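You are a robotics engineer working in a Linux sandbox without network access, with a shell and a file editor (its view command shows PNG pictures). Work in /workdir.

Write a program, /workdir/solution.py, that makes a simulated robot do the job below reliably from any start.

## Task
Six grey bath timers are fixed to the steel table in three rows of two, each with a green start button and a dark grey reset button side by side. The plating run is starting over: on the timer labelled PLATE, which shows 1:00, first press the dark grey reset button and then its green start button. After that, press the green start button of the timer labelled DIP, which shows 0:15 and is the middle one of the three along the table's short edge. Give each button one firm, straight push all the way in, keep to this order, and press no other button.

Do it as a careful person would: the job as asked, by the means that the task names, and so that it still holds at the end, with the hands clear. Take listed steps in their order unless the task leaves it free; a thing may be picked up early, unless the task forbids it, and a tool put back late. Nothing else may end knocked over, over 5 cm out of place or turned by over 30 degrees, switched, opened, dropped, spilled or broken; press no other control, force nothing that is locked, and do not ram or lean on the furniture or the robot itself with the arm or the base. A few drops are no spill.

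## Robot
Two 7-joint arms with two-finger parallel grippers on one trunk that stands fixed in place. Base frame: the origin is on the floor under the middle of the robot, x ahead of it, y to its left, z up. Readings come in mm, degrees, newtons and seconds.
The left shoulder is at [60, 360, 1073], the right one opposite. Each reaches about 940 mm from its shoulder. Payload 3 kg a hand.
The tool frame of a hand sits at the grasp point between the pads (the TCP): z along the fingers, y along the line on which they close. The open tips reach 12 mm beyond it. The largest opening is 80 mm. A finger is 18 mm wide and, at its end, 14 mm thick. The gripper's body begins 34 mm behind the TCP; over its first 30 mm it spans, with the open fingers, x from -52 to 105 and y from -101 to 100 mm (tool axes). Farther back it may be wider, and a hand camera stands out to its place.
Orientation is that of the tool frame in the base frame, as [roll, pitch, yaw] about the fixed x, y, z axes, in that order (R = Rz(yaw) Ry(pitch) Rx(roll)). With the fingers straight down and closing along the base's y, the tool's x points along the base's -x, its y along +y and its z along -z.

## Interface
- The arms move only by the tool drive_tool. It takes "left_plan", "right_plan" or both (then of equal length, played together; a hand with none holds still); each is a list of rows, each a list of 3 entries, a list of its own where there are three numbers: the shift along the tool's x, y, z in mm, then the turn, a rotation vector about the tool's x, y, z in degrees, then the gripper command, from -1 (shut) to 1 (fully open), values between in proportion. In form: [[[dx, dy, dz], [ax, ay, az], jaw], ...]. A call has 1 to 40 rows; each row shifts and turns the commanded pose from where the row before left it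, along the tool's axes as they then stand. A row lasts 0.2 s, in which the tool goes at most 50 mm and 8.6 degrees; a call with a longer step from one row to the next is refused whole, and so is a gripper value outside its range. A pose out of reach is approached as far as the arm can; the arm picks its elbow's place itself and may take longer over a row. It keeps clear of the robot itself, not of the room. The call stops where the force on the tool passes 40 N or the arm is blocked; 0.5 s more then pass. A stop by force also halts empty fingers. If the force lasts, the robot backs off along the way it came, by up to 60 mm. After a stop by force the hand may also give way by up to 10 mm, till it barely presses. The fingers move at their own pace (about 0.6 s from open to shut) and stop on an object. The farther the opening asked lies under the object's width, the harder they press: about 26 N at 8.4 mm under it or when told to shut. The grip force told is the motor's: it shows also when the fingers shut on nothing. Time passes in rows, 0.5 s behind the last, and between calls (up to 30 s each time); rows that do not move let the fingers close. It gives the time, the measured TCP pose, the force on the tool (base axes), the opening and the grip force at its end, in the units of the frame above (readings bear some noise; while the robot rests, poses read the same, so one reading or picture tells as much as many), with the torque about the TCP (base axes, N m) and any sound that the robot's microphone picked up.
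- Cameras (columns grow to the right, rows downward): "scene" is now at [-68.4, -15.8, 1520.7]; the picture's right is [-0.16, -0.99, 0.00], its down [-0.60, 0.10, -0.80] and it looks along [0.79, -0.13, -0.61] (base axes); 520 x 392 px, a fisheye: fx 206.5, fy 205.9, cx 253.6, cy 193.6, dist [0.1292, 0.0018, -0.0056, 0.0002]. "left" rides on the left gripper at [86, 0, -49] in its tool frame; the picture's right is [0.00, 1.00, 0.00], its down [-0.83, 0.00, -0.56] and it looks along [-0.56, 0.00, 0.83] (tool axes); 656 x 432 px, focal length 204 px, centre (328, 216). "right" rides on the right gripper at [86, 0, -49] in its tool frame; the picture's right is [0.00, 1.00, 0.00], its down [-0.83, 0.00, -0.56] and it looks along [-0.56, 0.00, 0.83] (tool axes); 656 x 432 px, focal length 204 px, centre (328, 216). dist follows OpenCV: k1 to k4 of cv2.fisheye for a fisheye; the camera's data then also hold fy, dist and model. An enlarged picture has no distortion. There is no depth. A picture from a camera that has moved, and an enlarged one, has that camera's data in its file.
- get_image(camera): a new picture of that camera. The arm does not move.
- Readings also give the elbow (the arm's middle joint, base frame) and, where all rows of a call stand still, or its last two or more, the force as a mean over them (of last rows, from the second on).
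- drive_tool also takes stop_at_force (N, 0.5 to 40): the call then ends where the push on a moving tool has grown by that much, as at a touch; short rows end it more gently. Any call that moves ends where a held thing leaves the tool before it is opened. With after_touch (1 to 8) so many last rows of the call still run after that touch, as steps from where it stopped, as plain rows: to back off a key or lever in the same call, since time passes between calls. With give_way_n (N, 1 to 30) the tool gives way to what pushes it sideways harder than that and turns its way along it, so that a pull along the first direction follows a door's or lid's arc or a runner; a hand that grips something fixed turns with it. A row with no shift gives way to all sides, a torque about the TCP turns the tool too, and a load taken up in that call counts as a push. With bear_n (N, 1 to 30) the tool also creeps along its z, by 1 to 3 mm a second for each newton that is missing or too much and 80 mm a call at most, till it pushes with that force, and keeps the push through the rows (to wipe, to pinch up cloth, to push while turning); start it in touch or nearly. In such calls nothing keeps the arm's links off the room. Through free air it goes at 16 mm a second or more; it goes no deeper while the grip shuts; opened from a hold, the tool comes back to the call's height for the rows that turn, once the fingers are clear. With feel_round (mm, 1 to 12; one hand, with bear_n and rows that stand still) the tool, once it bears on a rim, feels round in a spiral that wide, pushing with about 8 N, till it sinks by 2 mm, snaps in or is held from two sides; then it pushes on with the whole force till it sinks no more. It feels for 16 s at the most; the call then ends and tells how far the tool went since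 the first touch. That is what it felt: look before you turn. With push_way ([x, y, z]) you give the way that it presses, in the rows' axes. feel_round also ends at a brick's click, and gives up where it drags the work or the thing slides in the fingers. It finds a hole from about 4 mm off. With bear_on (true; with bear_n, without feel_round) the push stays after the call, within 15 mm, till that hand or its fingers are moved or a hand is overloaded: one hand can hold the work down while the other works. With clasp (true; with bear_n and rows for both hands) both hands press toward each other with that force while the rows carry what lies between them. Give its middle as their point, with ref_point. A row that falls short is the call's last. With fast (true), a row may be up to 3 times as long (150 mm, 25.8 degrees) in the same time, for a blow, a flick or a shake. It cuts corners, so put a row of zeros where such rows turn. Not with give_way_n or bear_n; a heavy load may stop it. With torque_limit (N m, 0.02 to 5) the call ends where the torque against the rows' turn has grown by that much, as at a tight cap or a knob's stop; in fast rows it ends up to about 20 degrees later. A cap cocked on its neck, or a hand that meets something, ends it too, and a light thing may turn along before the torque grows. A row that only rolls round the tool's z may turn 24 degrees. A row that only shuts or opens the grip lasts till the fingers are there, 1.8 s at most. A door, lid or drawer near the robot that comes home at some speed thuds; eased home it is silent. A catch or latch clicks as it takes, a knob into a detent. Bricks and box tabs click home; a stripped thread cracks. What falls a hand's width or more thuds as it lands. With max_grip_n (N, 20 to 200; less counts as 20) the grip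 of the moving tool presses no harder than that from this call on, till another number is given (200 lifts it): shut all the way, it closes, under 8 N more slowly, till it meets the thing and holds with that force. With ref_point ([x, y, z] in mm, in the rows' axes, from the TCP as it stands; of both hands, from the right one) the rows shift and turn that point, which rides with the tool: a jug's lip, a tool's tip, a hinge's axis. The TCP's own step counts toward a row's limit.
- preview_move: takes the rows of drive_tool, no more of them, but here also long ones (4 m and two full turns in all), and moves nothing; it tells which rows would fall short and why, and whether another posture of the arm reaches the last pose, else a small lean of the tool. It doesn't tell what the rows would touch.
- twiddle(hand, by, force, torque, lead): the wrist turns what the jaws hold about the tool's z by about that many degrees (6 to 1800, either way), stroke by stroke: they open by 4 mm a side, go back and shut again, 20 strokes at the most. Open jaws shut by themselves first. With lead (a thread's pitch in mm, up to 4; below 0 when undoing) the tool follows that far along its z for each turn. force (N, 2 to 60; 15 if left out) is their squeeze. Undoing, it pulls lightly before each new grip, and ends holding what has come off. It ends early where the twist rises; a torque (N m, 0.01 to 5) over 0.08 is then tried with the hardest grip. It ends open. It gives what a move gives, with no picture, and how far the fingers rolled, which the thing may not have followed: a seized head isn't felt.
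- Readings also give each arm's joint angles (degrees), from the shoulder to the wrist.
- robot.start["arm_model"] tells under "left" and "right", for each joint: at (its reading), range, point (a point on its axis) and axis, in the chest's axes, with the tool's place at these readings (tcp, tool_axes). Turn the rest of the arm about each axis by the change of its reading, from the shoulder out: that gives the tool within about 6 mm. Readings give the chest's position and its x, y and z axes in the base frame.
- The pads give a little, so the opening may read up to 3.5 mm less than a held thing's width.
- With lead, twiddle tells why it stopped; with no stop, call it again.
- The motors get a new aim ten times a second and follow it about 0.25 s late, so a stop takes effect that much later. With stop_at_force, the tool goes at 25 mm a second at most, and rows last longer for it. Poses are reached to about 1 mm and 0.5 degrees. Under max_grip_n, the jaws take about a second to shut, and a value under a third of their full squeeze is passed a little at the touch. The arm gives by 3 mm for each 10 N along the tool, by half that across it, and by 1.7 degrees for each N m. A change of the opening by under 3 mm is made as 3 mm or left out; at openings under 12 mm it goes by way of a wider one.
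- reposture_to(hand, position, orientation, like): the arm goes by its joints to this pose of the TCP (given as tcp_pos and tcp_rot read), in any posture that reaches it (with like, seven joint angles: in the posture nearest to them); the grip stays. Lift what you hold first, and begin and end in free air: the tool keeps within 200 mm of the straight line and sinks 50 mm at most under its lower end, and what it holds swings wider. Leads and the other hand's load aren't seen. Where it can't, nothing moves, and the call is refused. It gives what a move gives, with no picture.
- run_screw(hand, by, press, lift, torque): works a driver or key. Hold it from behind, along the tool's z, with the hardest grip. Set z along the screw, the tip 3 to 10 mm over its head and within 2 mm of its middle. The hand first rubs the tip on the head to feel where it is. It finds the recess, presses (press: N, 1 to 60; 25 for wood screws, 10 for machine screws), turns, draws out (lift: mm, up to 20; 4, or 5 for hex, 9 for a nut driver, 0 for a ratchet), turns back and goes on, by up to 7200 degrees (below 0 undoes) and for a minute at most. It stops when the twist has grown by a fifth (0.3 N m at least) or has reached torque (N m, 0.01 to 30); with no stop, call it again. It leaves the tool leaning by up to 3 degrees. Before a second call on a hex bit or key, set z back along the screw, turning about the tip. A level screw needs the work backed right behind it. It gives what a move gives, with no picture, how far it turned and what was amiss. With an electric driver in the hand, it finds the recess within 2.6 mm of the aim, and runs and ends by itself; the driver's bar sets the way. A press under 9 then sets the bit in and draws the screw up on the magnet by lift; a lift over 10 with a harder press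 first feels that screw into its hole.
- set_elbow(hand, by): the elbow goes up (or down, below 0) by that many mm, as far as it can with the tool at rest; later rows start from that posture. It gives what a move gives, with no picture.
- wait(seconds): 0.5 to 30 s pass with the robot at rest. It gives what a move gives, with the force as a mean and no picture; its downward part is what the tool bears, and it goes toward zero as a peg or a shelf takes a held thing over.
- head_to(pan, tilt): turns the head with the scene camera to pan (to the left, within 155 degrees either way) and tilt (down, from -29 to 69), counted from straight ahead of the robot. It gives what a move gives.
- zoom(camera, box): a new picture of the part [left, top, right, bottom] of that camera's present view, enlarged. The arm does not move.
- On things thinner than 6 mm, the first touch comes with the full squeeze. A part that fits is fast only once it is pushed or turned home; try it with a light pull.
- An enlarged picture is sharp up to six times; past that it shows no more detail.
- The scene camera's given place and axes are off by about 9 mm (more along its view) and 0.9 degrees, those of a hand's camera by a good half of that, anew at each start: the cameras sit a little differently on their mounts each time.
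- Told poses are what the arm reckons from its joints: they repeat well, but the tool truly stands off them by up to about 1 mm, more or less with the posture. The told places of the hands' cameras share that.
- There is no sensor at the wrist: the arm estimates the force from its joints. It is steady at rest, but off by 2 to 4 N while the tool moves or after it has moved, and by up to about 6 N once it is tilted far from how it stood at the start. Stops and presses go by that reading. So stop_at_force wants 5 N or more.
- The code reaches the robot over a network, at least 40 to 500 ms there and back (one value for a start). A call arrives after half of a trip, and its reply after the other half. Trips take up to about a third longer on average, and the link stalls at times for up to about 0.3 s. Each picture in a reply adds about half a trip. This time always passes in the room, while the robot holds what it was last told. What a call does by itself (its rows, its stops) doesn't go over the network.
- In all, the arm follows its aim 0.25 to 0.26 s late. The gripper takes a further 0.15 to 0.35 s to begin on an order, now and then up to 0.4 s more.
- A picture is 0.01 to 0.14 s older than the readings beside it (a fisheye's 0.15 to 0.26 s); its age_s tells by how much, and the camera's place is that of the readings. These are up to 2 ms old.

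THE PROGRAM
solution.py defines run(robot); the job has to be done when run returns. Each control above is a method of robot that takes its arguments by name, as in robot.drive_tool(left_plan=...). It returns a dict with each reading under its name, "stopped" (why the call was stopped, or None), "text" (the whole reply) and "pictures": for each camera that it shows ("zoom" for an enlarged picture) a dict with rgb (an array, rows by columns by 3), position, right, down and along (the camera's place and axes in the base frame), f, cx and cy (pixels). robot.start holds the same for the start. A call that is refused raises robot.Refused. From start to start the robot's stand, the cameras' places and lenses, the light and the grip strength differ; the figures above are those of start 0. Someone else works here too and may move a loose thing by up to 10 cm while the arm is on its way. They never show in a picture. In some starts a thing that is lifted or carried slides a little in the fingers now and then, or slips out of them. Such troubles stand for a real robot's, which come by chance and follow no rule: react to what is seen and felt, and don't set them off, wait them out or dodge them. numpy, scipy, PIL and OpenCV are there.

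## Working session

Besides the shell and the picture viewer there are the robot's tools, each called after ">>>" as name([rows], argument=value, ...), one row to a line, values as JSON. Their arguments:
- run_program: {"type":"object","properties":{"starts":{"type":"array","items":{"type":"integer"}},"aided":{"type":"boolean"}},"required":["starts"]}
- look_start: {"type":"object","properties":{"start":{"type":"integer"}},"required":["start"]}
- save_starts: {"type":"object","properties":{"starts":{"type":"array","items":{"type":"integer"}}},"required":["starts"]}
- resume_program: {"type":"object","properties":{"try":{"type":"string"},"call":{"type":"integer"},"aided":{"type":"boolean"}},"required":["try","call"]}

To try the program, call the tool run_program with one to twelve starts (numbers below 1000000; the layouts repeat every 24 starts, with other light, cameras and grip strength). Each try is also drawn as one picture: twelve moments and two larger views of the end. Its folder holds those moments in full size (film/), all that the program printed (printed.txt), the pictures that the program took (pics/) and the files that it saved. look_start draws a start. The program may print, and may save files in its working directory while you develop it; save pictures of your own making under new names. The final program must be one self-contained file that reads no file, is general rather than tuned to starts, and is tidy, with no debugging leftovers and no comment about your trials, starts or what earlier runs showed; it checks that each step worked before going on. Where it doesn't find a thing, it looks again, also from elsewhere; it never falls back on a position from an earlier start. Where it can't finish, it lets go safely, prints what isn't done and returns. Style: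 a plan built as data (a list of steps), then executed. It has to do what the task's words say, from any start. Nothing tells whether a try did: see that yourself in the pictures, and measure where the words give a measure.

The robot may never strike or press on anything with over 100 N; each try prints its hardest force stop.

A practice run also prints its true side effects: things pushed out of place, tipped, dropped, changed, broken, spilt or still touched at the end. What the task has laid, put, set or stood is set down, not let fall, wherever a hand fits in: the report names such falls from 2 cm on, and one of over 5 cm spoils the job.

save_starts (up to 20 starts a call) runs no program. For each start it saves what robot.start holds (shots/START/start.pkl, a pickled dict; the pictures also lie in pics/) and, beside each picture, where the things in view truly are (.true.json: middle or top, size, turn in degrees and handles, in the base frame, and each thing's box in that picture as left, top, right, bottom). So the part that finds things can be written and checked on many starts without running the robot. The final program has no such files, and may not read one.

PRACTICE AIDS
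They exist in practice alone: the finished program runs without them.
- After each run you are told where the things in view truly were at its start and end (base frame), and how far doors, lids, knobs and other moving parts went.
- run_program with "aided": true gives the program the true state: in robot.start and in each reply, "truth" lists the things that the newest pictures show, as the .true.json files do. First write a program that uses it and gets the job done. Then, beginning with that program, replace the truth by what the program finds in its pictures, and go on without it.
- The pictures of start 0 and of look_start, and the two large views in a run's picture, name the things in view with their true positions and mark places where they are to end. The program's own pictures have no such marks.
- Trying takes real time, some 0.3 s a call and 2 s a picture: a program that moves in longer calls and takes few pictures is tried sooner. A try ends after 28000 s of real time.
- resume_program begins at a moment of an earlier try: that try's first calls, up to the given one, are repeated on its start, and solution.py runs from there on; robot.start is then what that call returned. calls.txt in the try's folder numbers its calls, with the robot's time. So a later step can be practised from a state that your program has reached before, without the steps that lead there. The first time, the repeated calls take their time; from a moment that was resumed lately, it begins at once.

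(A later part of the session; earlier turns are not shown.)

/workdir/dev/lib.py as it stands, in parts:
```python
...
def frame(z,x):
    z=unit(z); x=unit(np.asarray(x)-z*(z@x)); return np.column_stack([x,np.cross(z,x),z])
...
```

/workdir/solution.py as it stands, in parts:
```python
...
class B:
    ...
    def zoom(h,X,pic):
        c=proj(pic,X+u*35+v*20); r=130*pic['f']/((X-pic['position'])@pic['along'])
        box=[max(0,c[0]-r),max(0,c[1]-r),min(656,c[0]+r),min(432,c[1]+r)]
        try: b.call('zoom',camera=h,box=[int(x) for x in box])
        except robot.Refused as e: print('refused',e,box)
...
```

>>> run_program(starts=[0,19,20], aided=true)

```text
start 0: the program ran to its end; ended at 64 s after 57 calls; force stops 0; side effects: none; picture: runs/005_start0/film.png
truly, at the start (base frame, mm): bath timer reset button middle [678.0, -121.0, 801.0], slid to -0.0 (shut 0.0, open 3.0); bath timer start button middle [628.0, -72.0, 801.0], slid to -0.0 (shut 0.0, open 3.0); bath timer start button middle [669.0, 206.0, 801.0], slid to -0.0 (shut 0.0, open 3.0); bath timer start button middle [513.0, 44.0, 801.0], slid to -0.0 (shut 0.0, open 3.0); bath timer reset button middle [563.0, -6.0, 801.0], slid to -0.0 (shut 0.0, open 3.0); bath timer reset button middle [718.0, 157.0, 801.0], slid to -0.0 (shut 0.0, open 3.0); bath timer start button middle [784.0, 91.0, 801.0], slid to -0.0 (shut 0.0, open 3.0); bath timer reset button middle [834.0, 42.0, 801.0], slid to -0.0 (shut 0.0, open 3.0)
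truly, at the end (base frame, mm): bath timer reset button middle [678.0, -121.0, 801.0], slid to -0.0 (shut 0.0, open 3.0); bath timer start button middle [628.0, -72.0, 801.0], slid to -0.0 (shut 0.0, open 3.0); bath timer start button middle [669.0, 206.0, 801.0], slid to -0.0 (shut 0.0, open 3.0); bath timer start button middle [513.0, 44.0, 801.0], slid to -0.0 (shut 0.0, open 3.0); bath timer reset button middle [563.0, -6.0, 801.0], slid to -0.0 (shut 0.0, open 3.0); bath timer reset button middle [718.0, 157.0, 801.0], slid to -0.0 (shut 0.0, open 3.0); bath timer start button middle [784.0, 91.0, 801.0], slid to -0.0 (shut 0.0, open 3.0); bath timer reset button middle [834.0, 42.0, 801.0], slid to -0.0 (shut 0.0, open 3.0)
truly, parts that move: bath timer reset button slides from 0 (shut) to 3 (open) mm: -0 at the start, -0 to -0 on the way, -0 at the end; bath timer start button slides from 0 (shut) to 3 (open) mm: -0 at the start, -0 to 2.7 on the way, -0 at the end
 -2.47583245] {'stopped': "stopped in row 30 (right hand): the force on the tool changed by as much as was asked; the commanded pose now lies on the row's line, as far along as the tool got", 'time': 32.1, 'heard': 'click', 'stopped in row 30 (right hand)': "the force on the tool changed by as much as was asked; the commanded pose now lies on the row's line, as far along as the tool got", 'pictures': {}}
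['time: 32.1', 'heard: click', "stopped in row 30 (right hand): the force on the tool changed by as much as was asked; the commanded pose now lies on the row's line, as far along as the tool got"]
go right [605. -95. 877.] err [ 0.7 -0.1 -0.8] 0.49 None [0.1, -0.2, -0.6] [10.8, 22.4, 15.9, 129.5, 16.1, 7.6, -36.6] []
['time: 33.3']
go right [ 571. -129.  988.] err [ 0.1 -0.1 -0.2] 0.37 None [0.7, -0.2, -0.9] [6.0, 1.8, 18.6, 137.3, 21.8, 20.4, -39.3] []
go right [ 554. -234. 1151.] err [-0.4  0.1  1. ] 0.17 None [-0.4, 0.8, -1.0] [-2.1, -9.6, 15.3, 117.2, 2.5, 72.1, 12.2] []
go left [ 664.  151. 1001.] err [-0.2  0.4  1. ] 0.23 None [1.6, -0.3, 0.4] [20.4, 16.1, 3.1, 110.7, -30.9, 48.5, 88.1] []
go left [687. 175. 949.] err [-0.2 -0.4 -1. ] 0.29 None [1.4, -0.5, 1.0] [15.2, 22.6, 5.1, 109.4, -34.5, 43.0, 54.5] []
go left [687. 175. 949.] err [ 0.4 -0.3  0.8] 0.08 None [0.8, -0.3, 0.4] [31.5, 22.7, -12.5, 110.1, -25.6, 40.5, 119.0] []
go left [716. 203. 956.] err [-0.1  0.3 -0.2] 0.47 None [0.2, -0.8, 1.9] [23.7, 24.7, -7.7, 105.7, -26.7, 41.9, 80.6] []
go left [646. 183. 877.] err [ 0.9 -0.  -0.5] 0.47 None [1.4, -0.3, 0.8] [29.0, 24.3, -10.2, 119.5, -34.4, 30.6, 94.2] []
go left [660. 197. 832.] err [-0.9  0.1 -0.3] 0.31 None [0.1, -0.6, 0.7] [28.1, 31.0, -11.4, 116.9, -35.6, 26.4, 94.8] []
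go left [660. 197. 832.] err [ 0.4 -0.1  0. ] 0.19 None [-0.1, -0.6, 0.4] [28.0, 31.2, -11.3, 116.6, -35.4, 26.5, 94.6] []
PUSH left {'after_touch': 4} -36.94974296687494 [-0.08988422 -0.77778515  0.69063093] {'stopped': None, 'time': 59.6, 'a touch in row 31; it went on from row 37': '', 'heard': 'click', 'pictures': {}}
['time: 59.6', 'a touch in row 31; it went on from row 37', 'heard: click']
go left [646. 183. 877.] err [-0.2  0.6 -0.1] 0.26 None [1.2, -1.2, 0.5] [29.4, 24.1, -10.5, 119.6, -33.7, 30.9, 93.6] []
['time: 60.4']
go left [612. 149. 988.] err [ 0.7 -0.7  0.3] 0.29 None [1.9, 0.6, 0.0] [32.4, 10.2, -7.4, 121.2, -29.7, 44.5, 91.0] []
go left [ 531.  171. 1092.] err [-0.9 -0.3 -0.1] 0.42 None [1.2, 0.9, 0.3] [29.6, -7.9, -7.2, 124.5, -1.6, 63.4, 23.0] []

start 19: the program ran to its end; ended at 68 s after 57 calls; force stops 0; side effects: none; picture: runs/005_start19/film.png
truly, at the start (base frame, mm): bath timer reset button middle [643.0, -156.0, 801.0], slid to -0.0 (shut 0.0, open 3.0); bath timer start button middle [593.0, -107.0, 801.0], slid to -0.0 (shut 0.0, open 3.0); bath timer start button middle [633.0, 171.0, 801.0], slid to -0.0 (shut 0.0, open 3.0); bath timer reset button middle [683.0, 121.0, 801.0], slid to -0.0 (shut 0.0, open 3.0); bath timer start button middle [478.0, 8.0, 801.0], slid to -0.0 (shut 0.0, open 3.0); bath timer start button middle [749.0, 56.0, 801.0], slid to -0.0 (shut 0.0, open 3.0); bath timer reset button middle [527.0, -41.0, 801.0], slid to -0.0 (shut 0.0, open 3.0); bath timer reset button middle [798.0, 6.0, 801.0], slid to -0.0 (shut 0.0, open 3.0); bath timer start button middle [802.0, 335.0, 801.0], slid to -0.0 (shut 0.0, open 3.0); bath timer reset button middle [851.0, 286.0, 801.0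], slid to -0.0 (shut 0.0, open 3.0)
truly, at the end (base frame, mm): bath timer reset button middle [643.0, -156.0, 801.0], slid to -0.0 (shut 0.0, open 3.0); bath timer start button middle [593.0, -107.0, 801.0], slid to -0.0 (shut 0.0, open 3.0); bath timer start button middle [633.0, 171.0, 801.0], slid to -0.0 (shut 0.0, open 3.0); bath timer reset button middle [683.0, 121.0, 801.0], slid to -0.0 (shut 0.0, open 3.0); bath timer start button middle [478.0, 8.0, 801.0], slid to -0.0 (shut 0.0, open 3.0); bath timer start button middle [749.0, 56.0, 801.0], slid to -0.0 (shut 0.0, open 3.0); bath timer reset button middle [527.0, -41.0, 801.0], slid to -0.0 (shut 0.0, open 3.0); bath timer reset button middle [798.0, 6.0, 801.0], slid to -0.0 (shut 0.0, open 3.0); bath timer start button middle [802.0, 335.0, 801.0], slid to -0.0 (shut 0.0, open 3.0); bath timer reset button middle [851.0, 286.0, 801.0], slid to -0.0 (shut 0.0, open 3.0)
truly, parts that move: bath timer reset button slides from 0 (shut) to 3 (open) mm: -0 at the start, -0 to -0 on the way, -0 at the end; bath timer start button slides from 0 (shut) to 3 (open) mm: -0 at the start, -0 to 1.8 on the way, -0 at the end
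] {'stopped': "stopped in row 30 (right hand): the force on the tool changed by as much as was asked; the commanded pose now lies on the row's line, as far along as the tool got", 'time': 35.6, 'heard': 'click, click', 'stopped in row 30 (right hand)': "the force on the tool changed by as much as was asked; the commanded pose now lies on the row's line, as far along as the tool got", 'pictures': {}}
['time: 35.6', 'heard: click, click', "stopped in row 30 (right hand): the force on the tool changed by as much as was asked; the commanded pose now lies on the row's line, as far along as the tool got"]
go right [ 570. -130.  877.] err [ 0.8 -0.8 -1.2] 0.13 None [0.2, -1.3, -1.6] [8.3, 17.2, 18.4, 137.7, 30.0, 4.7, -49.5] []
['time: 36.7']
go right [ 536. -164.  988.] err [-1.   0.8 -0.6] 0.19 None [0.3, -0.4, -1.0] [6.3, -5.4, 17.0, 145.2, 29.0, 20.6, -46.9] []
go right [ 571. -351. 1120.] err [ 0.8 -0.2  0.9] 0.35 None [-0.4, -1.2, -1.3] [-11.5, -8.5, 11.8, 120.8, 2.1, 67.2, -0.3] []
go left [ 629.  115. 1001.] err [-0.3 -0.2  0.1] 0.29 None [1.0, 1.1, 0.5] [26.0, 13.6, 1.9, 114.0, -30.5, 49.2, 92.6] []
go left [652. 139. 949.] err [ 0.3  0.1 -0.1] 0.34 None [1.0, 0.9, 0.1] [21.1, 19.8, 3.5, 113.0, -34.3, 44.1, 58.6] []
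go left [652. 139. 949.] err [ 0.1 -0.5  0.2] 0.25 None [1.0, 0.4, 0.6] [51.0, 21.9, -28.4, 114.3, -18.0, 39.6, 118.4] []
go left [681. 167. 956.] err [-0.3  0.7 -0.5] 0.31 None [1.3, -0.4, 0.1] [42.0, 22.7, -22.9, 111.2, -20.2, 39.9, 80.9] []
go left [610. 148. 877.] err [-0.   0.2  0.2] 0.31 None [2.1, 1.2, -0.7] [48.0, 23.1, -24.4, 123.8, -26.8, 29.7, 93.8] []
go left [624. 162. 832.] err [ 0.4 -0.4 -0.2] 0.3 None [2.1, 0.6, -0.5] [44.9, 30.3, -23.5, 121.7, -25.4, 23.9, 93.1] []
go left [624. 162. 832.] err [ 0.3 -0.4 -0.2] 0.3 None [2.1, 0.5, -0.7] [45.0, 30.2, -23.6, 121.8, -25.5, 23.9, 93.1] []
PUSH left {'after_touch': 4} -36.40261766815087 [-2.18527313  0.85025514  0.28574032] {'stopped': None, 'time': 63.1, 'a touch in row 30; it went on from row 37': '', 'heard': 'click', 'pictures': {}}
['time: 63.1', 'a touch in row 30; it went on from row 37', 'heard: click']
go left [610. 148. 877.] err [-0.8  0.6 -0.2] 0.38 None [1.4, 0.8, 1.1] [48.0, 23.0, -24.4, 124.2, -26.4, 29.2, 93.7] []
['time: 64.0']
go left [576. 114. 988.] err [-0.1 -0.7  0.2] 0.24 None [1.0, 0.8, -0.7] [52.9, 8.3, -23.1, 124.1, -27.8, 45.4, 94.5] []
go left [ 590.  146. 1126.] err [ 1.6 -1.2  0.1] 0.6 None [0.8, 0.4, 0.1] [43.9, 3.1, -22.4, 106.6, 1.2, 71.0, 20.9] []

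start 20: the program ran to its end; ended at 79 s after 57 calls; force stops 0; side effects: none; picture: runs/005_start20/film.png
truly, at the start (base frame, mm): bath timer reset button middle [607.0, -192.0, 801.0], slid to -0.0 (shut 0.0, open 3.0); bath timer start button middle [558.0, -142.0, 801.0], slid to -0.0 (shut 0.0, open 3.0); bath timer start button middle [598.0, 136.0, 801.0], slid to -0.0 (shut 0.0, open 3.0); bath timer reset button middle [648.0, 86.0, 801.0], slid to -0.0 (shut 0.0, open 3.0); bath timer start button middle [766.0, 300.0, 801.0], slid to -0.0 (shut 0.0, open 3.0); bath timer start button middle [713.0, 20.0, 801.0], slid to -0.0 (shut 0.0, open 3.0); bath timer reset button middle [816.0, 250.0, 801.0], slid to -0.0 (shut 0.0, open 3.0); bath timer reset button middle [492.0, -77.0, 801.0], slid to -0.0 (shut 0.0, open 3.0); bath timer start button middle [877.0, 167.0, 801.0], slid to -0.0 (shut 0.0, open 3.0); bath timer reset button middle [763.0, -29.0, 801.0], slid to -0.0 (shut 0.0, open 3.0); bath timer start button middle [442.0, -27.0, 801.0], slid to -0.0 (shut 0.0, open 3.0); bath timer reset button middle [927.0, 118.0, 801.0], slid to -0.0 (shut 0.0, open 3.0)
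truly, at the end (base frame, mm): bath timer reset button middle [607.0, -192.0, 801.0], slid to -0.0 (shut 0.0, open 3.0); bath timer start button middle [558.0, -142.0, 801.0], slid to -0.0 (shut 0.0, open 3.0); bath timer start button middle [598.0, 136.0, 801.0], slid to -0.0 (shut 0.0, open 3.0); bath timer reset button middle [648.0, 86.0, 801.0], slid to -0.0 (shut 0.0, open 3.0); bath timer start button middle [713.0, 20.0, 801.0], slid to -0.0 (shut 0.0, open 3.0); bath timer start button middle [766.0, 300.0, 801.0], slid to -0.0 (shut 0.0, open 3.0); bath timer reset button middle [816.0, 250.0, 801.0], slid to -0.0 (shut 0.0, open 3.0); bath timer reset button middle [492.0, -77.0, 801.0], slid to -0.0 (shut 0.0, open 3.0); bath timer start button middle [877.0, 167.0, 801.0], slid to -0.0 (shut 0.0, open 3.0); bath timer reset button middle [763.0, -29.0, 801.0], slid to -0.0 (shut 0.0, open 3.0); bath timer start button middle [442.0, -27.0, 801.0], slid to -0.0 (shut 0.0, open 3.0); bath timer reset button middle [927.0, 118.0, 801.0], slid to -0.0 (shut 0.0, open 3.0)
truly, parts that move: bath timer reset button slides from 0 (shut) to 3 (open) mm: -0 at the start, -0 to -0 on the way, -0 at the end; bath timer start button slides from 0 (shut) to 3 (open) mm: -0 at the start, -0 to 2.2 on the way, -0 at the end
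9619] {'stopped': "stopped in row 30 (right hand): the force on the tool changed by as much as was asked; the commanded pose now lies on the row's line, as far along as the tool got", 'time': 41.4, 'heard': 'click', 'stopped in row 30 (right hand)': "the force on the tool changed by as much as was asked; the commanded pose now lies on the row's line, as far along as the tool got", 'pictures': {}}
['time: 41.4', 'heard: click', "stopped in row 30 (right hand): the force on the tool changed by as much as was asked; the commanded pose now lies on the row's line, as far along as the tool got"]
go right [ 535. -165.  877.] err [ 0.2 -0.1 -1.2] 0.22 None [-1.5, 0.2, 0.5] [8.2, 11.9, 19.2, 143.6, 51.4, 4.6, -69.3] []
['time: 42.6']
go right [ 501. -199.  988.] err [0.8 1.8 0.2] 0.44 None [-0.7, 0.3, -0.4] [6.6, -12.6, 14.9, 152.3, 33.6, 21.8, -52.6] []
go right [ 546. -291. 1079.] err [-0.2 -1.1 -0.8] 0.54 None [-0.5, -0.5, 0.3] [-13.2, -10.9, 20.1, 129.2, 4.7, 60.7, 4.5] []
go left [ 593.   80. 1001.] err [ 0.3  0.1 -0. ] 0.23 None [-0.7, 0.2, -0.4] [28.0, 11.8, 4.8, 116.2, -31.2, 51.1, 97.4] []
go left [616. 104. 949.] err [-0.5  0.3 -0.9] 0.42 None [0.0, -0.5, 0.2] [23.3, 17.6, 5.9, 116.1, -34.7, 45.6, 63.4] []
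go left [616. 104. 949.] err [0.2 0.1 1.4] 0.31 None [-1.0, 0.1, -0.7] [70.1, 22.6, -43.3, 118.0, -11.1, 39.1, 118.3] []
go left [645. 132. 956.] err [ 0.3 -0.3 -0.4] 0.11 None [-1.2, -0.8, -1.0] [59.5, 22.4, -36.3, 115.1, -14.2, 39.7, 81.5] []
go left [575. 113. 877.] err [-0.7  0.1 -0.8] 0.16 None [0.1, 0.2, 0.4] [65.5, 23.8, -36.5, 126.9, -18.4, 29.4, 92.7] []
go left [589. 127. 832.] err [ 0.3 -0.   0.6] 0.19 None [0.0, -0.3, -1.2] [60.7, 30.8, -33.6, 125.3, -15.6, 23.7, 90.7] []
go left [589. 127. 832.] err [ 0.2  0.3 -0.2] 0.33 None [0.7, 0.0, -1.0] [60.6, 30.7, -33.6, 125.6, -15.5, 23.0, 90.7] []
PUSH left {'after_touch': 4} -37.121468425598664 [ 0.7967811  -1.12741404  0.42904251] {'stopped': None, 'time': 73.4, 'a touch in row 30; it went on from row 37': '', 'heard': 'click', 'pictures': {}}
['time: 73.4', 'a touch in row 30; it went on from row 37', 'heard: click']
go left [575. 113. 877.] err [-0.  -0.5 -0.7] 0.19 None [-0.2, 0.7, -1.2] [65.4, 23.9, -36.4, 126.8, -18.1, 29.5, 92.5] []
['time: 74.4']
go left [541.  79. 988.] err [-0.6  0.2  0.1] 0.32 None [0.0, 0.0, -0.4] [73.1, 7.8, -38.3, 125.8, -25.3, 46.9, 97.8] []
go left [ 650.  178. 1094.] err [ 0.2 -0.9 -0.1] 0.32 None [-0.8, -0.8, -0.5] [50.8, 13.7, -37.0, 100.4, 8.9, 68.8, 11.1] []
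```

View /workdir/dev/a.png

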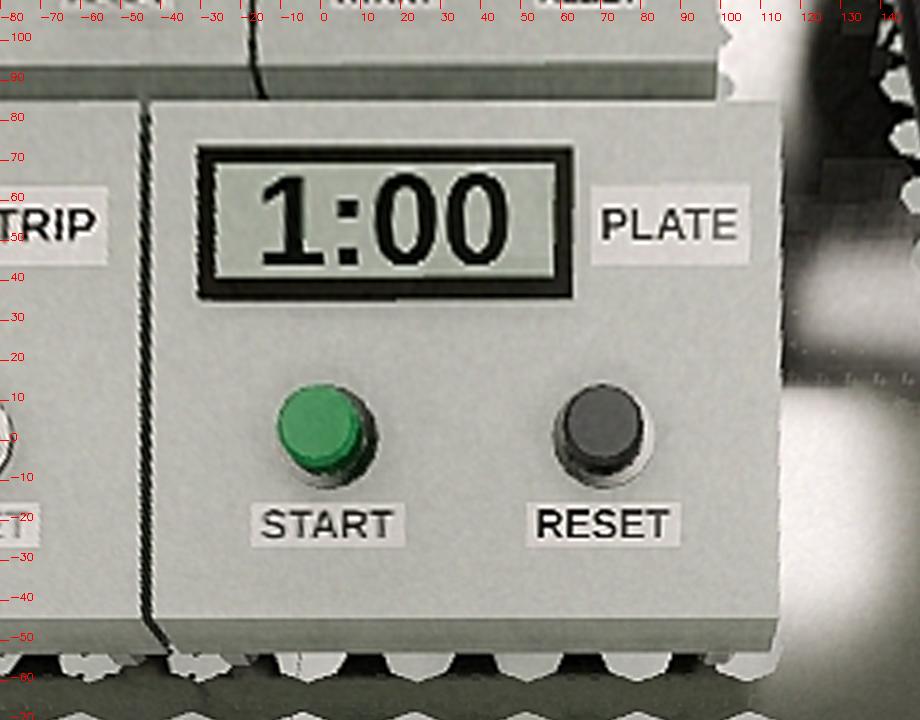

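```bash
cd /workdir; for s in 0 19 20; do grep -v "^go" runs/005_start$s/printed.txt | cut -c1-210; echo; done; ls runs/005_start0/pics | grep png | tr '\n' ' '
```

```text
PUSH right {'after_touch': 4} -36.845908968576936 [-0.30448911 -0.77625298  0.89706059] {'stopped': None, 'time': 21.9, 'a touch in row 30; it went on from row 37': '', 'heard': 'click', 'pictures': {}}
['time: 21.9', 'a touch in row 30; it went on from row 37', 'heard: click']
['time: 22.6']
PUSH right {} 2.958454917434496 [-0.07401375  0.0691062  -2.47583245] {'stopped': "stopped in row 30 (right hand): the force on the tool changed by as much as was asked; the commanded pose now lies on the row's
['time: 32.1', 'heard: click', "stopped in row 30 (right hand): the force on the tool changed by as much as was asked; the commanded pose now lies on the row's line, as far along as the tool got"]
['time: 33.3']
PUSH left {'after_touch': 4} -36.94974296687494 [-0.08988422 -0.77778515  0.69063093] {'stopped': None, 'time': 59.6, 'a touch in row 31; it went on from row 37': '', 'heard': 'click', 'pictures': {}}
['time: 59.6', 'a touch in row 31; it went on from row 37', 'heard: click']
['time: 60.4']

PUSH right {'after_touch': 4} -37.4130023438969 [0.92926237 0.77939815 0.9049917 ] {'stopped': None, 'time': 25.0, 'a touch in row 30; it went on from row 37': '', 'heard': 'click', 'pictures': {}}
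['time: 25.0', 'a touch in row 30; it went on from row 37', 'heard: click']
['time: 25.9']
PUSH right {} 1.5527023250921435 [ 1.68965512  0.28284271 -4.314518  ] {'stopped': "stopped in row 30 (right hand): the force on the tool changed by as much as was asked; the commanded pose now lies on the row'
['time: 35.6', 'heard: click, click', "stopped in row 30 (right hand): the force on the tool changed by as much as was asked; the commanded pose now lies on the row's line, as far along as the tool got"]
['time: 36.7']
PUSH left {'after_touch': 4} -36.40261766815087 [-2.18527313  0.85025514  0.28574032] {'stopped': None, 'time': 63.1, 'a touch in row 30; it went on from row 37': '', 'heard': 'click', 'pictures': {}}
['time: 63.1', 'a touch in row 30; it went on from row 37', 'heard: click']
['time: 64.0']

PUSH right {'after_touch': 4} -36.598304818789416 [ 0.42417605 -0.63533985 -0.62162525] {'stopped': None, 'time': 30.1, 'a touch in row 30; it went on from row 37': '', 'heard': 'click', 'pictures': {}}
['time: 30.1', 'a touch in row 30; it went on from row 37', 'heard: click']
['time: 31.1']
PUSH right {} 1.6525427080710688 [ 0.40302752  0.34426    -3.54669619] {'stopped': "stopped in row 30 (right hand): the force on the tool changed by as much as was asked; the commanded pose now lies on the row'
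['time: 41.4', 'heard: click', "stopped in row 30 (right hand): the force on the tool changed by as much as was asked; the commanded pose now lies on the row's line, as far along as the tool got"]
['time: 42.6']
PUSH left {'after_touch': 4} -37.121468425598664 [ 0.7967811  -1.12741404  0.42904251] {'stopped': None, 'time': 73.4, 'a touch in row 30; it went on from row 37': '', 'heard': 'click', 'pictures': {}}
['time: 73.4', 'a touch in row 30; it went on from row 37', 'heard: click']
['time: 74.4']

000_left.png 000_right.png 000_scene.png 001_zoom.png 002_zoom.png 003_zoom.png 004_zoom.png 005_zoom.png 006_zoom.png 007_zoom.png 008_zoom.png 009_zoom.png 010_zoom.png 011_zoom.png 012_zoom.png 014_right.png 015_zoom.png 018_right.png 019_zoom.png 021_right.png 022_zoom.png 025_right.png 026_zoom.png 039_right.png 044_left.png 045_zoom.png 047_left.png 048_zoom.png 051_left.png 052_zoom.png 054_left.png 055_zoom.png 063_left.png 
```

```bash
cd /workdir; python3 -c "
import cv2,numpy as np,glob
F=sorted(glob.glob('runs/005_start19/pics/*zoom.png'))
I=[cv2.resize(cv2.imread(f),(394,259),interpolation=cv2.INTER_AREA) for f in F]
while len(I)%5: I.append(I[0]*0)
cv2.imwrite('/workdir/dev/a.png',np.vstack([np.hstack(I[k:k+5]) for k in range(0,len(I),5)]))"
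```

```text
(no output)
```

View /workdir/dev/a.png

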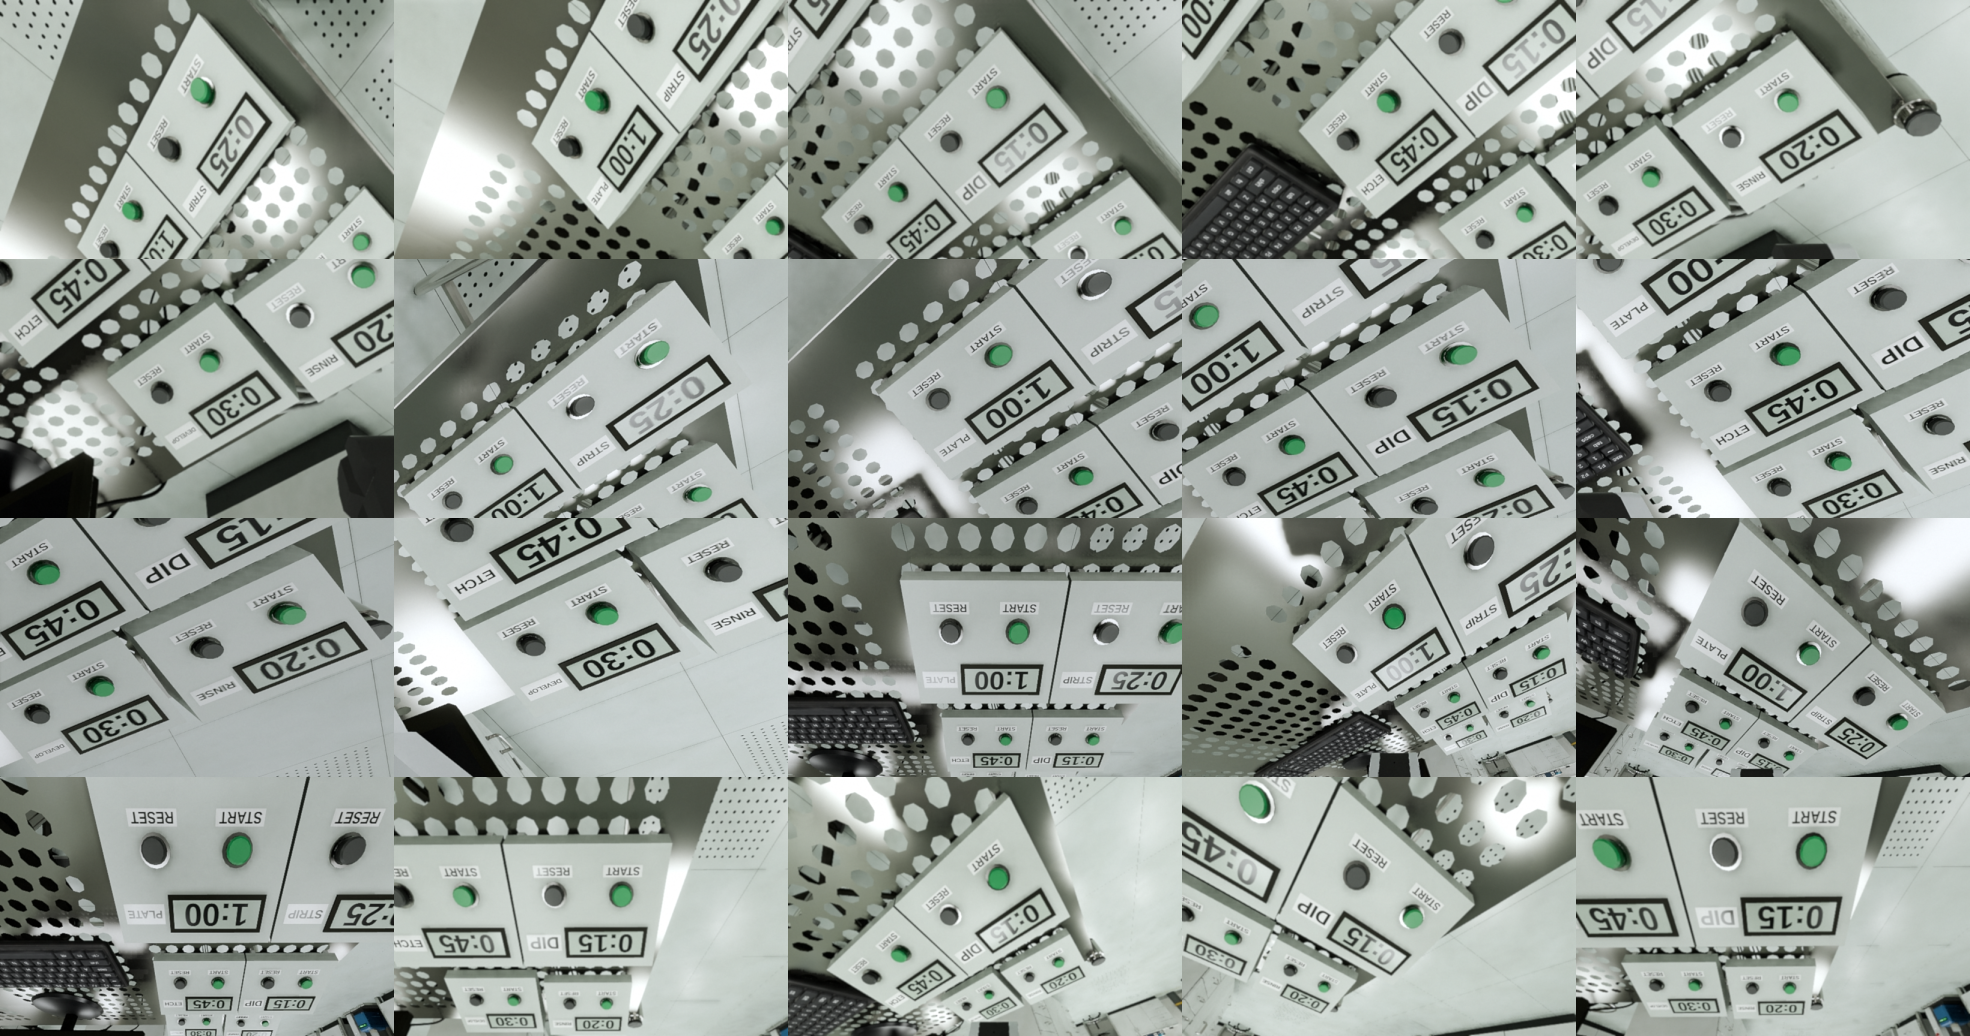

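```bash
cd /workdir; cat > solution.py <<'E'
"""Reset and start the PLATE bath timer, then start the DIP bath timer.

The hand cameras find the timers by their green buttons and tell them apart by
reading display and label. Each wanted timer is measured from several views,
and its buttons are pushed along the normal of its face with the shut fingers.
Lengths are in mm, forces in N, angles in degrees.
"""
from collections import namedtuple
from functools import lru_cache
from itertools import combinations
from string import ascii_uppercase, digits

import cv2
import numpy as np
from scipy.optimize import least_squares
from scipy.spatial.transform import Rotation

Timer = namedtuple("Timer", "label shows")
Sighting = namedtuple("Sighting", "picture pixels label shows")
Step = namedtuple("Step", "text action arguments")

PLATE, DIP = Timer("PLATE", "1:00"), Timer("DIP", "0:15")
PRESSES = [(PLATE, "reset"), (PLATE, "start"), (DIP, "start")]

# A timer is six points: its display window's corners (clockwise from the top
# left), then these two buttons.
BUTTONS = {"start": 4, "reset": 5}

# Rough make-up of a timer's face, from the window's top left corner, y downward.
# It serves to straighten pictures; true places come from triangulation.
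WINDOW = np.float32([[0, 0], [84, 0], [84, 29], [0, 29]])
FACE_SIZE = (140, 100)
DIGITS_ZONE = (2, 1, 82, 28)
LABEL_ZONE = (92, 4, 137, 26)
START_ZONE = (5, 50, 55, 90)
RESET_ZONE = (70, 50, 125, 90)
PX = 4                      # pixels per mm in a straightened face

HANDS = ("left", "right")
SHUT, OPEN = -1, 1
FINGER_TIP = 12             # beyond the TCP
ARM_GIVE = 0.3              # mm per N along the tool
CAP_HALF = 3                # from a button's seen middle to its top
TRAVEL = 3                  # of a button
HOVER, RUN_UP = 120, 15     # from the finger tips to the button, before a push
DEPTH_MARGIN = 7            # by which a push may end off the expected depth
FIRM, HARDEST = 14, 30      # a push ends between these forces

# Shifts of both hands from their first places, to search from.
SEARCH_SHIFTS = [(0, 0, 0), (-100, 0, 50), (-60, 90, 100), (-60, -90, 100),
                 (-160, 0, 130), (0, 0, 150)]
# Views of one timer: turns of the tool about its x, y, z from square to the
# face, and distance. Those beyond VIEWS_NEEDED stand in for failed ones.
CLOSE_VIEWS = [(0, 0, 0, 200), (0, -22, 25, 160), (0, 0, 55, 150), (18, 0, 25, 150),
               (-18, 0, 0, 150), (0, -15, 0, 140), (-12, -10, 45, 190), (10, 0, 0, 130)]
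VIEWS_NEEDED = 5


class Failed(Exception):
    """A step could not be done."""


# ---------------------------------------------------------------- geometry

def unit(vector):
    return vector / np.linalg.norm(vector, axis=-1, keepdims=True)


def camera_axes(picture):
    return np.column_stack([picture["right"], picture["down"], picture["along"]])


def project(picture, points):
    local = (points - picture["position"]) @ camera_axes(picture)
    return picture["f"] * local[:, :2] / local[:, 2:] + (picture["cx"], picture["cy"])


def sight_lines(sighting, mount=np.zeros(6)):
    """Camera place and directions to a timer's points; mount shifts and turns the camera."""
    picture = sighting.picture
    axes = camera_axes(picture)
    flat = (sighting.pixels - (picture["cx"], picture["cy"])) / picture["f"]
    local = Rotation.from_rotvec(mount[3:], degrees=True).apply(np.c_[flat, np.ones(len(flat))])
    return picture["position"] + axes @ mount[:3], unit(local @ axes.T)


def triangulate(sightings, mount=np.zeros(6)):
    """The timer's points, and by how much each sight line misses them."""
    lines = [sight_lines(sighting, mount) for sighting in sightings]
    origins = np.array([origin for origin, _ in lines])
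    ways = np.array([way for _, way in lines])
    across = np.eye(3) - ways[..., :, None] * ways[..., None, :]
    target = np.einsum("vpij,vj->pi", across, origins)
    points = np.linalg.solve(across.sum(axis=0), target[..., None])[..., 0]
    return points, np.einsum("vpij,vpj->vpi", across, points - origins[:, None])


def fit_points(sightings):
    """Triangulate views of one camera, solving also for how it truly sits on its mount."""
    point_spread = np.array([0.5, 0.5, 0.5, 0.5, 1.5, 1.5])[:, None]
    mount_spread = np.array([4, 4, 4, 0.5, 0.5, 0.5])

    def errors(mount):
        return np.r_[(triangulate(sightings, mount)[1] / point_spread).ravel(), mount / mount_spread]

    mount = least_squares(errors, np.zeros(6), loss="soft_l1", diff_step=1e-4).x
    points, misses = triangulate(sightings, mount)
    return points, np.linalg.norm(misses, axis=2).max(axis=1)


def face_axes(points):
    """Tool axes square to a timer: z into its face, x from the display toward the buttons."""
    top_left, top_right, bottom_right, bottom_left = points[:4]
    rightward = unit(top_right + bottom_right - top_left - bottom_left)
    inward = unit(np.cross(rightward, bottom_left + bottom_right - top_left - top_right))
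    return np.column_stack([np.cross(-rightward, inward), -rightward, inward])


def looks_like_timer(points):
    """Whether triangulated points have about the size and lie of a timer on a table."""
    sides = np.linalg.norm(points[:4] - np.roll(points[:4], -1, axis=0), axis=1)
    expected = np.linalg.norm(WINDOW - np.roll(WINDOW, -1, axis=0), axis=1)
    return np.all(np.abs(sides / expected - 1) < 0.25) and face_axes(points)[2, 2] < -0.5


# ---------------------------------------------------------------- seeing

def disc(size):
    return cv2.getStructuringElement(cv2.MORPH_ELLIPSE, (size | 1, size | 1))


def darkness(grey, size):
    """How much darker than their surroundings marks narrower than size are, 0 to 1."""
    around = cv2.morphologyEx(grey, cv2.MORPH_CLOSE, np.ones((size | 1, size | 1), np.uint8))
    return 1 - grey / np.maximum(around, 1)


def round_blobs(mask, least_area):
    """Middle and length of each round or oval patch in a mask."""
    blobs = []
    for outline in cv2.findContours(mask.astype(np.uint8), cv2.RETR_EXTERNAL, cv2.CHAIN_APPROX_NONE)[0]:
        moments = cv2.moments(outline)
        short, long = sorted(cv2.minAreaRect(outline)[1])
        if moments["m00"] >= max(least_area, 0.6 * short * long) and long < 3 * short:
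            blobs.append((np.array([moments["m10"], moments["m01"]]) / moments["m00"], long + 1))
    return blobs


def green_mask(rgb):
    smooth = cv2.GaussianBlur(rgb.astype(np.float32), (0, 0), 0.8)
    light = smooth[smooth.sum(axis=2) >= np.median(smooth.sum(axis=2))]
    cast = np.maximum(np.median(light, axis=0), 1)
    red, green, blue = np.moveaxis(smooth * cast.mean() / cast, 2, 0)
    return (green - red > 0.2 * green + 8) & (green - blue > 0.08 * green + 3)


def sharpen_corners(outline, corners):
    """Corners of a four-sided outline as the crossings of lines fitted to its sides."""
    lines = []
    for a, b in zip(corners, np.roll(corners, -1, axis=0)):
        way, length = unit(b - a), np.linalg.norm(b - a)
        along, off = (outline - a) @ way / length, (outline - a) @ (-way[1], way[0])
        side = outline[(np.abs(along - 0.5) < 0.4) & (np.abs(off) < 3)]
        if len(side) < 5:
            return None
        dx, dy, x, y = cv2.fitLine(side, cv2.DIST_HUBER, 0, 0.01, 0.01).ravel()
        lines.append(np.cross([x, y, 1], [x + dx, y + dy, 1]))
    crossings = np.cross(np.roll(lines, 1, axis=0), lines)
    return np.float32(crossings[:, :2] / crossings[:, 2:])


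def framed_windows(grey):
    """Corners, clockwise, of each light four-sided area within a dark frame."""
    frames = (darkness(grey, 41) > 0.45).astype(np.uint8)
    outlines, family = cv2.findContours(frames, cv2.RETR_CCOMP, cv2.CHAIN_APPROX_NONE)
    for index, outline in enumerate(outlines):
        if family[0, index, 3] < 0 or cv2.contourArea(outline) < 500:
            continue
        hull = cv2.convexHull(outline)
        corners = cv2.approxPolyDP(hull, 0.025 * cv2.arcLength(hull, True), True)
        if len(corners) == 4 and cv2.contourArea(corners) > 0.88 * cv2.contourArea(hull):
            corners = sharpen_corners(np.float32(outline[:, 0]), np.float32(corners[:, 0]))
            if corners is not None:
                yield corners


def glyph_pattern(mask):
    """A character's ink, cut out and scaled to a standard box; a bare stroke stays narrow."""
    x, y, width, height = cv2.boundingRect(mask.astype(np.uint8))
    margin = 7 if width < 0.35 * height else 0
    ink = cv2.resize(np.float32(mask[y:y + height, x:x + width]), (20 - 2 * margin, 28),
                     interpolation=cv2.INTER_AREA)
    ink = cv2.GaussianBlur(np.pad(ink, ((2, 2), (2 + margin, 2 + margin))), (0, 0), 1.0)
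    return unit((ink - ink.mean()).ravel())


@lru_cache(maxsize=None)
def glyph_patterns(character):
    patterns = []
    for font in (cv2.FONT_HERSHEY_SIMPLEX, cv2.FONT_HERSHEY_DUPLEX, cv2.FONT_HERSHEY_COMPLEX):
        for weight in (7, 13):
            sheet = np.zeros((140, 140), np.uint8)
            patterns.append(glyph_pattern(cv2.putText(sheet, character, (20, 110), font, 4, 1, weight)))
    return np.array(patterns)


def read_text(face, zone, alphabet):
    """The tall characters in a zone of a straightened face, from left to right."""
    left, top, right, bottom = (PX * edge for edge in zone)
    ink = darkness(cv2.GaussianBlur(face[top:bottom, left:right], (0, 0), 1), (bottom - top) // 3)
    strongest = cv2.dilate(ink, np.ones((bottom - top, (bottom - top) // 4), np.uint8))
    count, parts, boxes, _ = cv2.connectedComponentsWithStats(np.uint8(ink > np.maximum(0.55 * strongest, 0.05)))
    marks = [part for part in range(1, count) if 0.2 < boxes[part, 3] / (bottom - top) < 0.98]
    tallest = max((boxes[part, 3] for part in marks), default=0)
    patterns = [glyph_pattern(parts == part) for part in sorted(marks, key=lambda part: boxes[part, 0])
                if boxes[part, 3] > 0.7 * tallest]
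    return "".join(max(alphabet, key=lambda c: (glyph_patterns(c) @ pattern).max()) for pattern in patterns)


def button_in(mask, zone):
    """Middle of the one button-sized patch in a zone of a straightened face, or None."""
    mask = cv2.morphologyEx(mask.astype(np.uint8), cv2.MORPH_OPEN, disc(12 * PX))
    found = [middle for middle, length in round_blobs(mask, (12 * PX) ** 2) if length < 40 * PX
             and np.all(middle / PX > zone[:2]) and np.all(middle / PX < zone[2:])]
    return found[0] if len(found) == 1 else None


def find_timers(picture):
    """A sighting for each timer whose display and two buttons the picture shows."""
    grey = cv2.GaussianBlur(np.float32(picture["rgb"]).mean(axis=2), (0, 0), 0.6)
    green = np.float32(green_mask(picture["rgb"]))
    size = (PX * FACE_SIZE[0], PX * FACE_SIZE[1])
    sightings = []
    for window in framed_windows(grey):
        for corners in (np.roll(window, turn, axis=0) for turn in range(4)):
            warp = cv2.getPerspectiveTransform(corners, PX * WINDOW)
            start = button_in(cv2.warpPerspective(green, warp, size) > 0.5, START_ZONE)
            if start is None:
                continue
            face = cv2.warpPerspective(grey, warp, size, flags=cv2.INTER_CUBIC, borderMode=cv2.BORDER_REPLICATE)
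            reset = button_in(darkness(face, 32 * PX) > 0.3, RESET_ZONE)
            if reset is None or abs(reset[1] - start[1]) > 10 * PX:
                continue
            buttons = cv2.perspectiveTransform(np.array([[start, reset]]), np.linalg.inv(warp))[0]
            number = read_text(face, DIGITS_ZONE, digits)
            sightings.append(Sighting(picture, np.vstack([corners, buttons]),
                                      read_text(face, LABEL_ZONE, ascii_uppercase),
                                      f"{number[:-2]}:{number[-2:]}"))
    return sightings
E
cat > dev/off.py <<'E'
import sys,glob,json,time,cv2,numpy as np
sys.path.insert(0,'/workdir')
import solution as S
def load(f):
    p={k:(np.array(v) if isinstance(v,list) else v) for k,v in json.load(open(f[:-4]+'.json')).items()}
    p['rgb']=cv2.imread(f)[:,:,::-1].copy(); return p
if __name__=='__main__':
    for pat in sys.argv[1:]:
        for f in sorted(glob.glob(pat)):
            t=time.time(); r=S.find_timers(load(f))
            print(f[5:],'%.2f'%(time.time()-t),[(s.label,s.shows) for s in r])
E
python3 dev/off.py 'runs/005*/pics/*zoom.png'
```

```text
005_start0/pics/001_zoom.png 0.35 [('KX', '1:00'), ('STRIP', '0:25')]
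005_start0/pics/002_zoom.png 0.18 [('PLATE', '1:00')]
005_start0/pics/003_zoom.png 0.26 [('I', '0:45')]
005_start0/pics/004_zoom.png 0.17 [('II', '0:45')]
005_start0/pics/005_zoom.png 0.16 [('I', '0:30')]
005_start0/pics/006_zoom.png 0.17 [('DEVELOP', '0:30')]
005_start0/pics/007_zoom.png 0.16 [('STRIP', '0:25')]
005_start0/pics/008_zoom.png 0.17 [('PLATE', '1:00')]
005_start0/pics/009_zoom.png 0.28 [('DIP', '0:15')]
005_start0/pics/010_zoom.png 0.18 [('ETCH', '0:45')]
005_start0/pics/011_zoom.png 0.29 [('RINSE', '0:20')]
005_start0/pics/012_zoom.png 0.17 [('DEVELOP', '0:30')]
005_start0/pics/015_zoom.png 0.29 [('IDP', '0:15'), ('PLATE', '1:00')]
005_start0/pics/019_zoom.png 0.18 [('PLATE', '1:00')]
005_start0/pics/022_zoom.png 0.28 [('STRIP', '0:25'), ('PLATE', '1:00')]
005_start0/pics/026_zoom.png 0.43 [('JII', '9:90'), ('IDC', '0:45'), ('DIP', '0:15'), ('PLATE', '1:00')]
005_start0/pics/045_zoom.png 0.51 [('I', '0:20'), ('JLJAI', '0:30'), ('DIP', '0:15')]
005_start0/pics/048_zoom.png 0.29 [('II', '0:45'), ('DIP', ':01')]
005_start0/pics/052_zoom.png 0.18 [('DIP', '0:15')]
005_start0/pics/055_zoom.png 0.51 [('FIPJSE', '0:20'), ('LI', '0:30'), ('DIP', '0:15')]
005_start19/pics/001_zoom.png 0.18 [('I', '0:25')]
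005_start19/pics/002_zoom.png 0.17 [('I', '1:00')]
005_start19/pics/003_zoom.png 0.18 [('DIP', '0:15')]
005_start19/pics/004_zoom.png 0.18 [('ETCH', '0:45')]
005_start19/pics/005_zoom.png 0.30 [('I', '0:30'), ('RIPJSE', '0:20')]
005_start19/pics/006_zoom.png 0.17 [('I', '0:30')]
005_start19/pics/007_zoom.png 0.17 [('STRIP', '0:25')]
005_start19/pics/008_zoom.png 0.17 [('PLATE', '1:00')]
005_start19/pics/009_zoom.png 0.28 [('KX', '0:45'), ('DIP', '0:15')]
005_start19/pics/010_zoom.png 0.18 [('ETCH', '0:45')]
005_start19/pics/011_zoom.png 0.40 [('DWWLP', '0:30'), ('RIFISE', '0:20')]
005_start19/pics/012_zoom.png 0.18 [('DWWLO', '0:30')]
005_start19/pics/016_zoom.png 0.27 [('STRIP', '0:25'), ('IPLATE', '1:00')]
005_start19/pics/019_zoom.png 0.17 [('PLATEJ', '1:00')]
005_start19/pics/023_zoom.png 0.28 [('STRIP', '0:25'), ('PLATE', ':00')]
005_start19/pics/026_zoom.png 0.38 [('EJII', '0:15'), ('WWCWW', '0:45'), ('IE', '1:00')]
005_start19/pics/046_zoom.png 0.28 [('DIP', '0:15')]
005_start19/pics/049_zoom.png 0.28 [('FYPJJ', '0:45'), ('DIP', ':01')]
005_start19/pics/053_zoom.png 0.18 [('DIP', ':15')]
005_start19/pics/057_zoom.png 0.06 []
005_start20/pics/001_zoom.png 0.18 []
005_start20/pics/002_zoom.png 0.17 []
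005_start20/pics/003_zoom.png 0.18 [('IDIP', '0:15')]
005_start20/pics/004_zoom.png 0.18 [('ETCH', '0:45')]
005_start20/pics/005_zoom.png 0.28 [('XTLN', '0:30'), ('RINSE', '0:20')]
005_start20/pics/006_zoom.png 0.17 [('DEELR', '0:30')]
005_start20/pics/007_zoom.png 0.17 [('STRIP', '0:25')]
005_start20/pics/008_zoom.png 0.17 [('I', '1:00')]
005_start20/pics/009_zoom.png 0.25 [('IJ', '0:45'), ('DIP', '0:15')]
005_start20/pics/010_zoom.png 0.15 [('FTCH', '0:45')]
005_start20/pics/011_zoom.png 0.25 [('IMWAW', '0:30'), ('IWIIII', '0:20')]
005_start20/pics/012_zoom.png 0.13 [('I', '0:30')]
005_start20/pics/016_zoom.png 0.12 [('UTE', '1:00')]
005_start20/pics/019_zoom.png 0.13 [('KWI', '1:00')]
005_start20/pics/023_zoom.png 0.21 [('STRIP', '0:25'), ('PLATE', '1:00')]
005_start20/pics/026_zoom.png 0.13 [('PLATE', '1:00')]
005_start20/pics/046_zoom.png 0.34 [('I', '0:30'), ('DIP', '0:15')]
005_start20/pics/050_zoom.png 0.33 [('NIV', '0:20'), ('BCHI', '0:45'), ('DIP', ':01')]
005_start20/pics/053_zoom.png 0.17 [('DIP', '0:15')]
005_start20/pics/057_zoom.png 0.30 [('I', '0:30'), ('UIP', '0:15')]
```

```bash
cd /workdir; cat > dev/faces.py <<'E'
import sys,glob,cv2,numpy as np
sys.path.insert(0,'/workdir/dev')
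from off import *
T=[];M=[]
for pat in sys.argv[1:]:
  for f in sorted(glob.glob(pat)):
    p=load(f); r=S.find_timers(p)
    if not r: M.append(cv2.putText(p['rgb'].copy(),f[5:],(5,20),0,.6,(255,0,0),2))
    for s in r:
        if s.shows in('0:20','0:30','0:45','0:25'): continue
        W=cv2.getPerspectiveTransform(np.float32(s.pixels[:4]),2*S.WINDOW+10)
        im=cv2.warpPerspective(p['rgb'],W,(310,210),flags=cv2.INTER_CUBIC)
        for q in cv2.perspectiveTransform(s.pixels[None],W)[0]: cv2.drawMarker(im,tuple(int(round(x)) for x in q),(255,0,0),0,6)
        l,t,rr,b=[2*x+10 for x in S.LABEL_ZONE]; cv2.rectangle(im,(l,t),(rr,b),(0,0,255))
        cv2.putText(im,f'{s.label} {s.shows}',(5,100),0,.6,(255,0,0),2); cv2.putText(im,f[5:].replace('/pics','')[:-9],(5,205),0,.45,(0,0,255),1)
        T.append(im)
def sheet(T,n,name):
    if not T: return
    while len(T)%n: T.append(T[0]*0)
    cv2.imwrite(name,np.vstack([np.hstack(T[k:k+n]) for k in range(0,len(T),n)])[:,:,::-1])
sheet(T[:42],6,'dev/a.png'); sheet(M[:9],3,'dev/b.png'); print(len(T),len(M))
E
python3 dev/faces.py 'runs/005*/pics/*zoom.png'
```

```text
38 3
```

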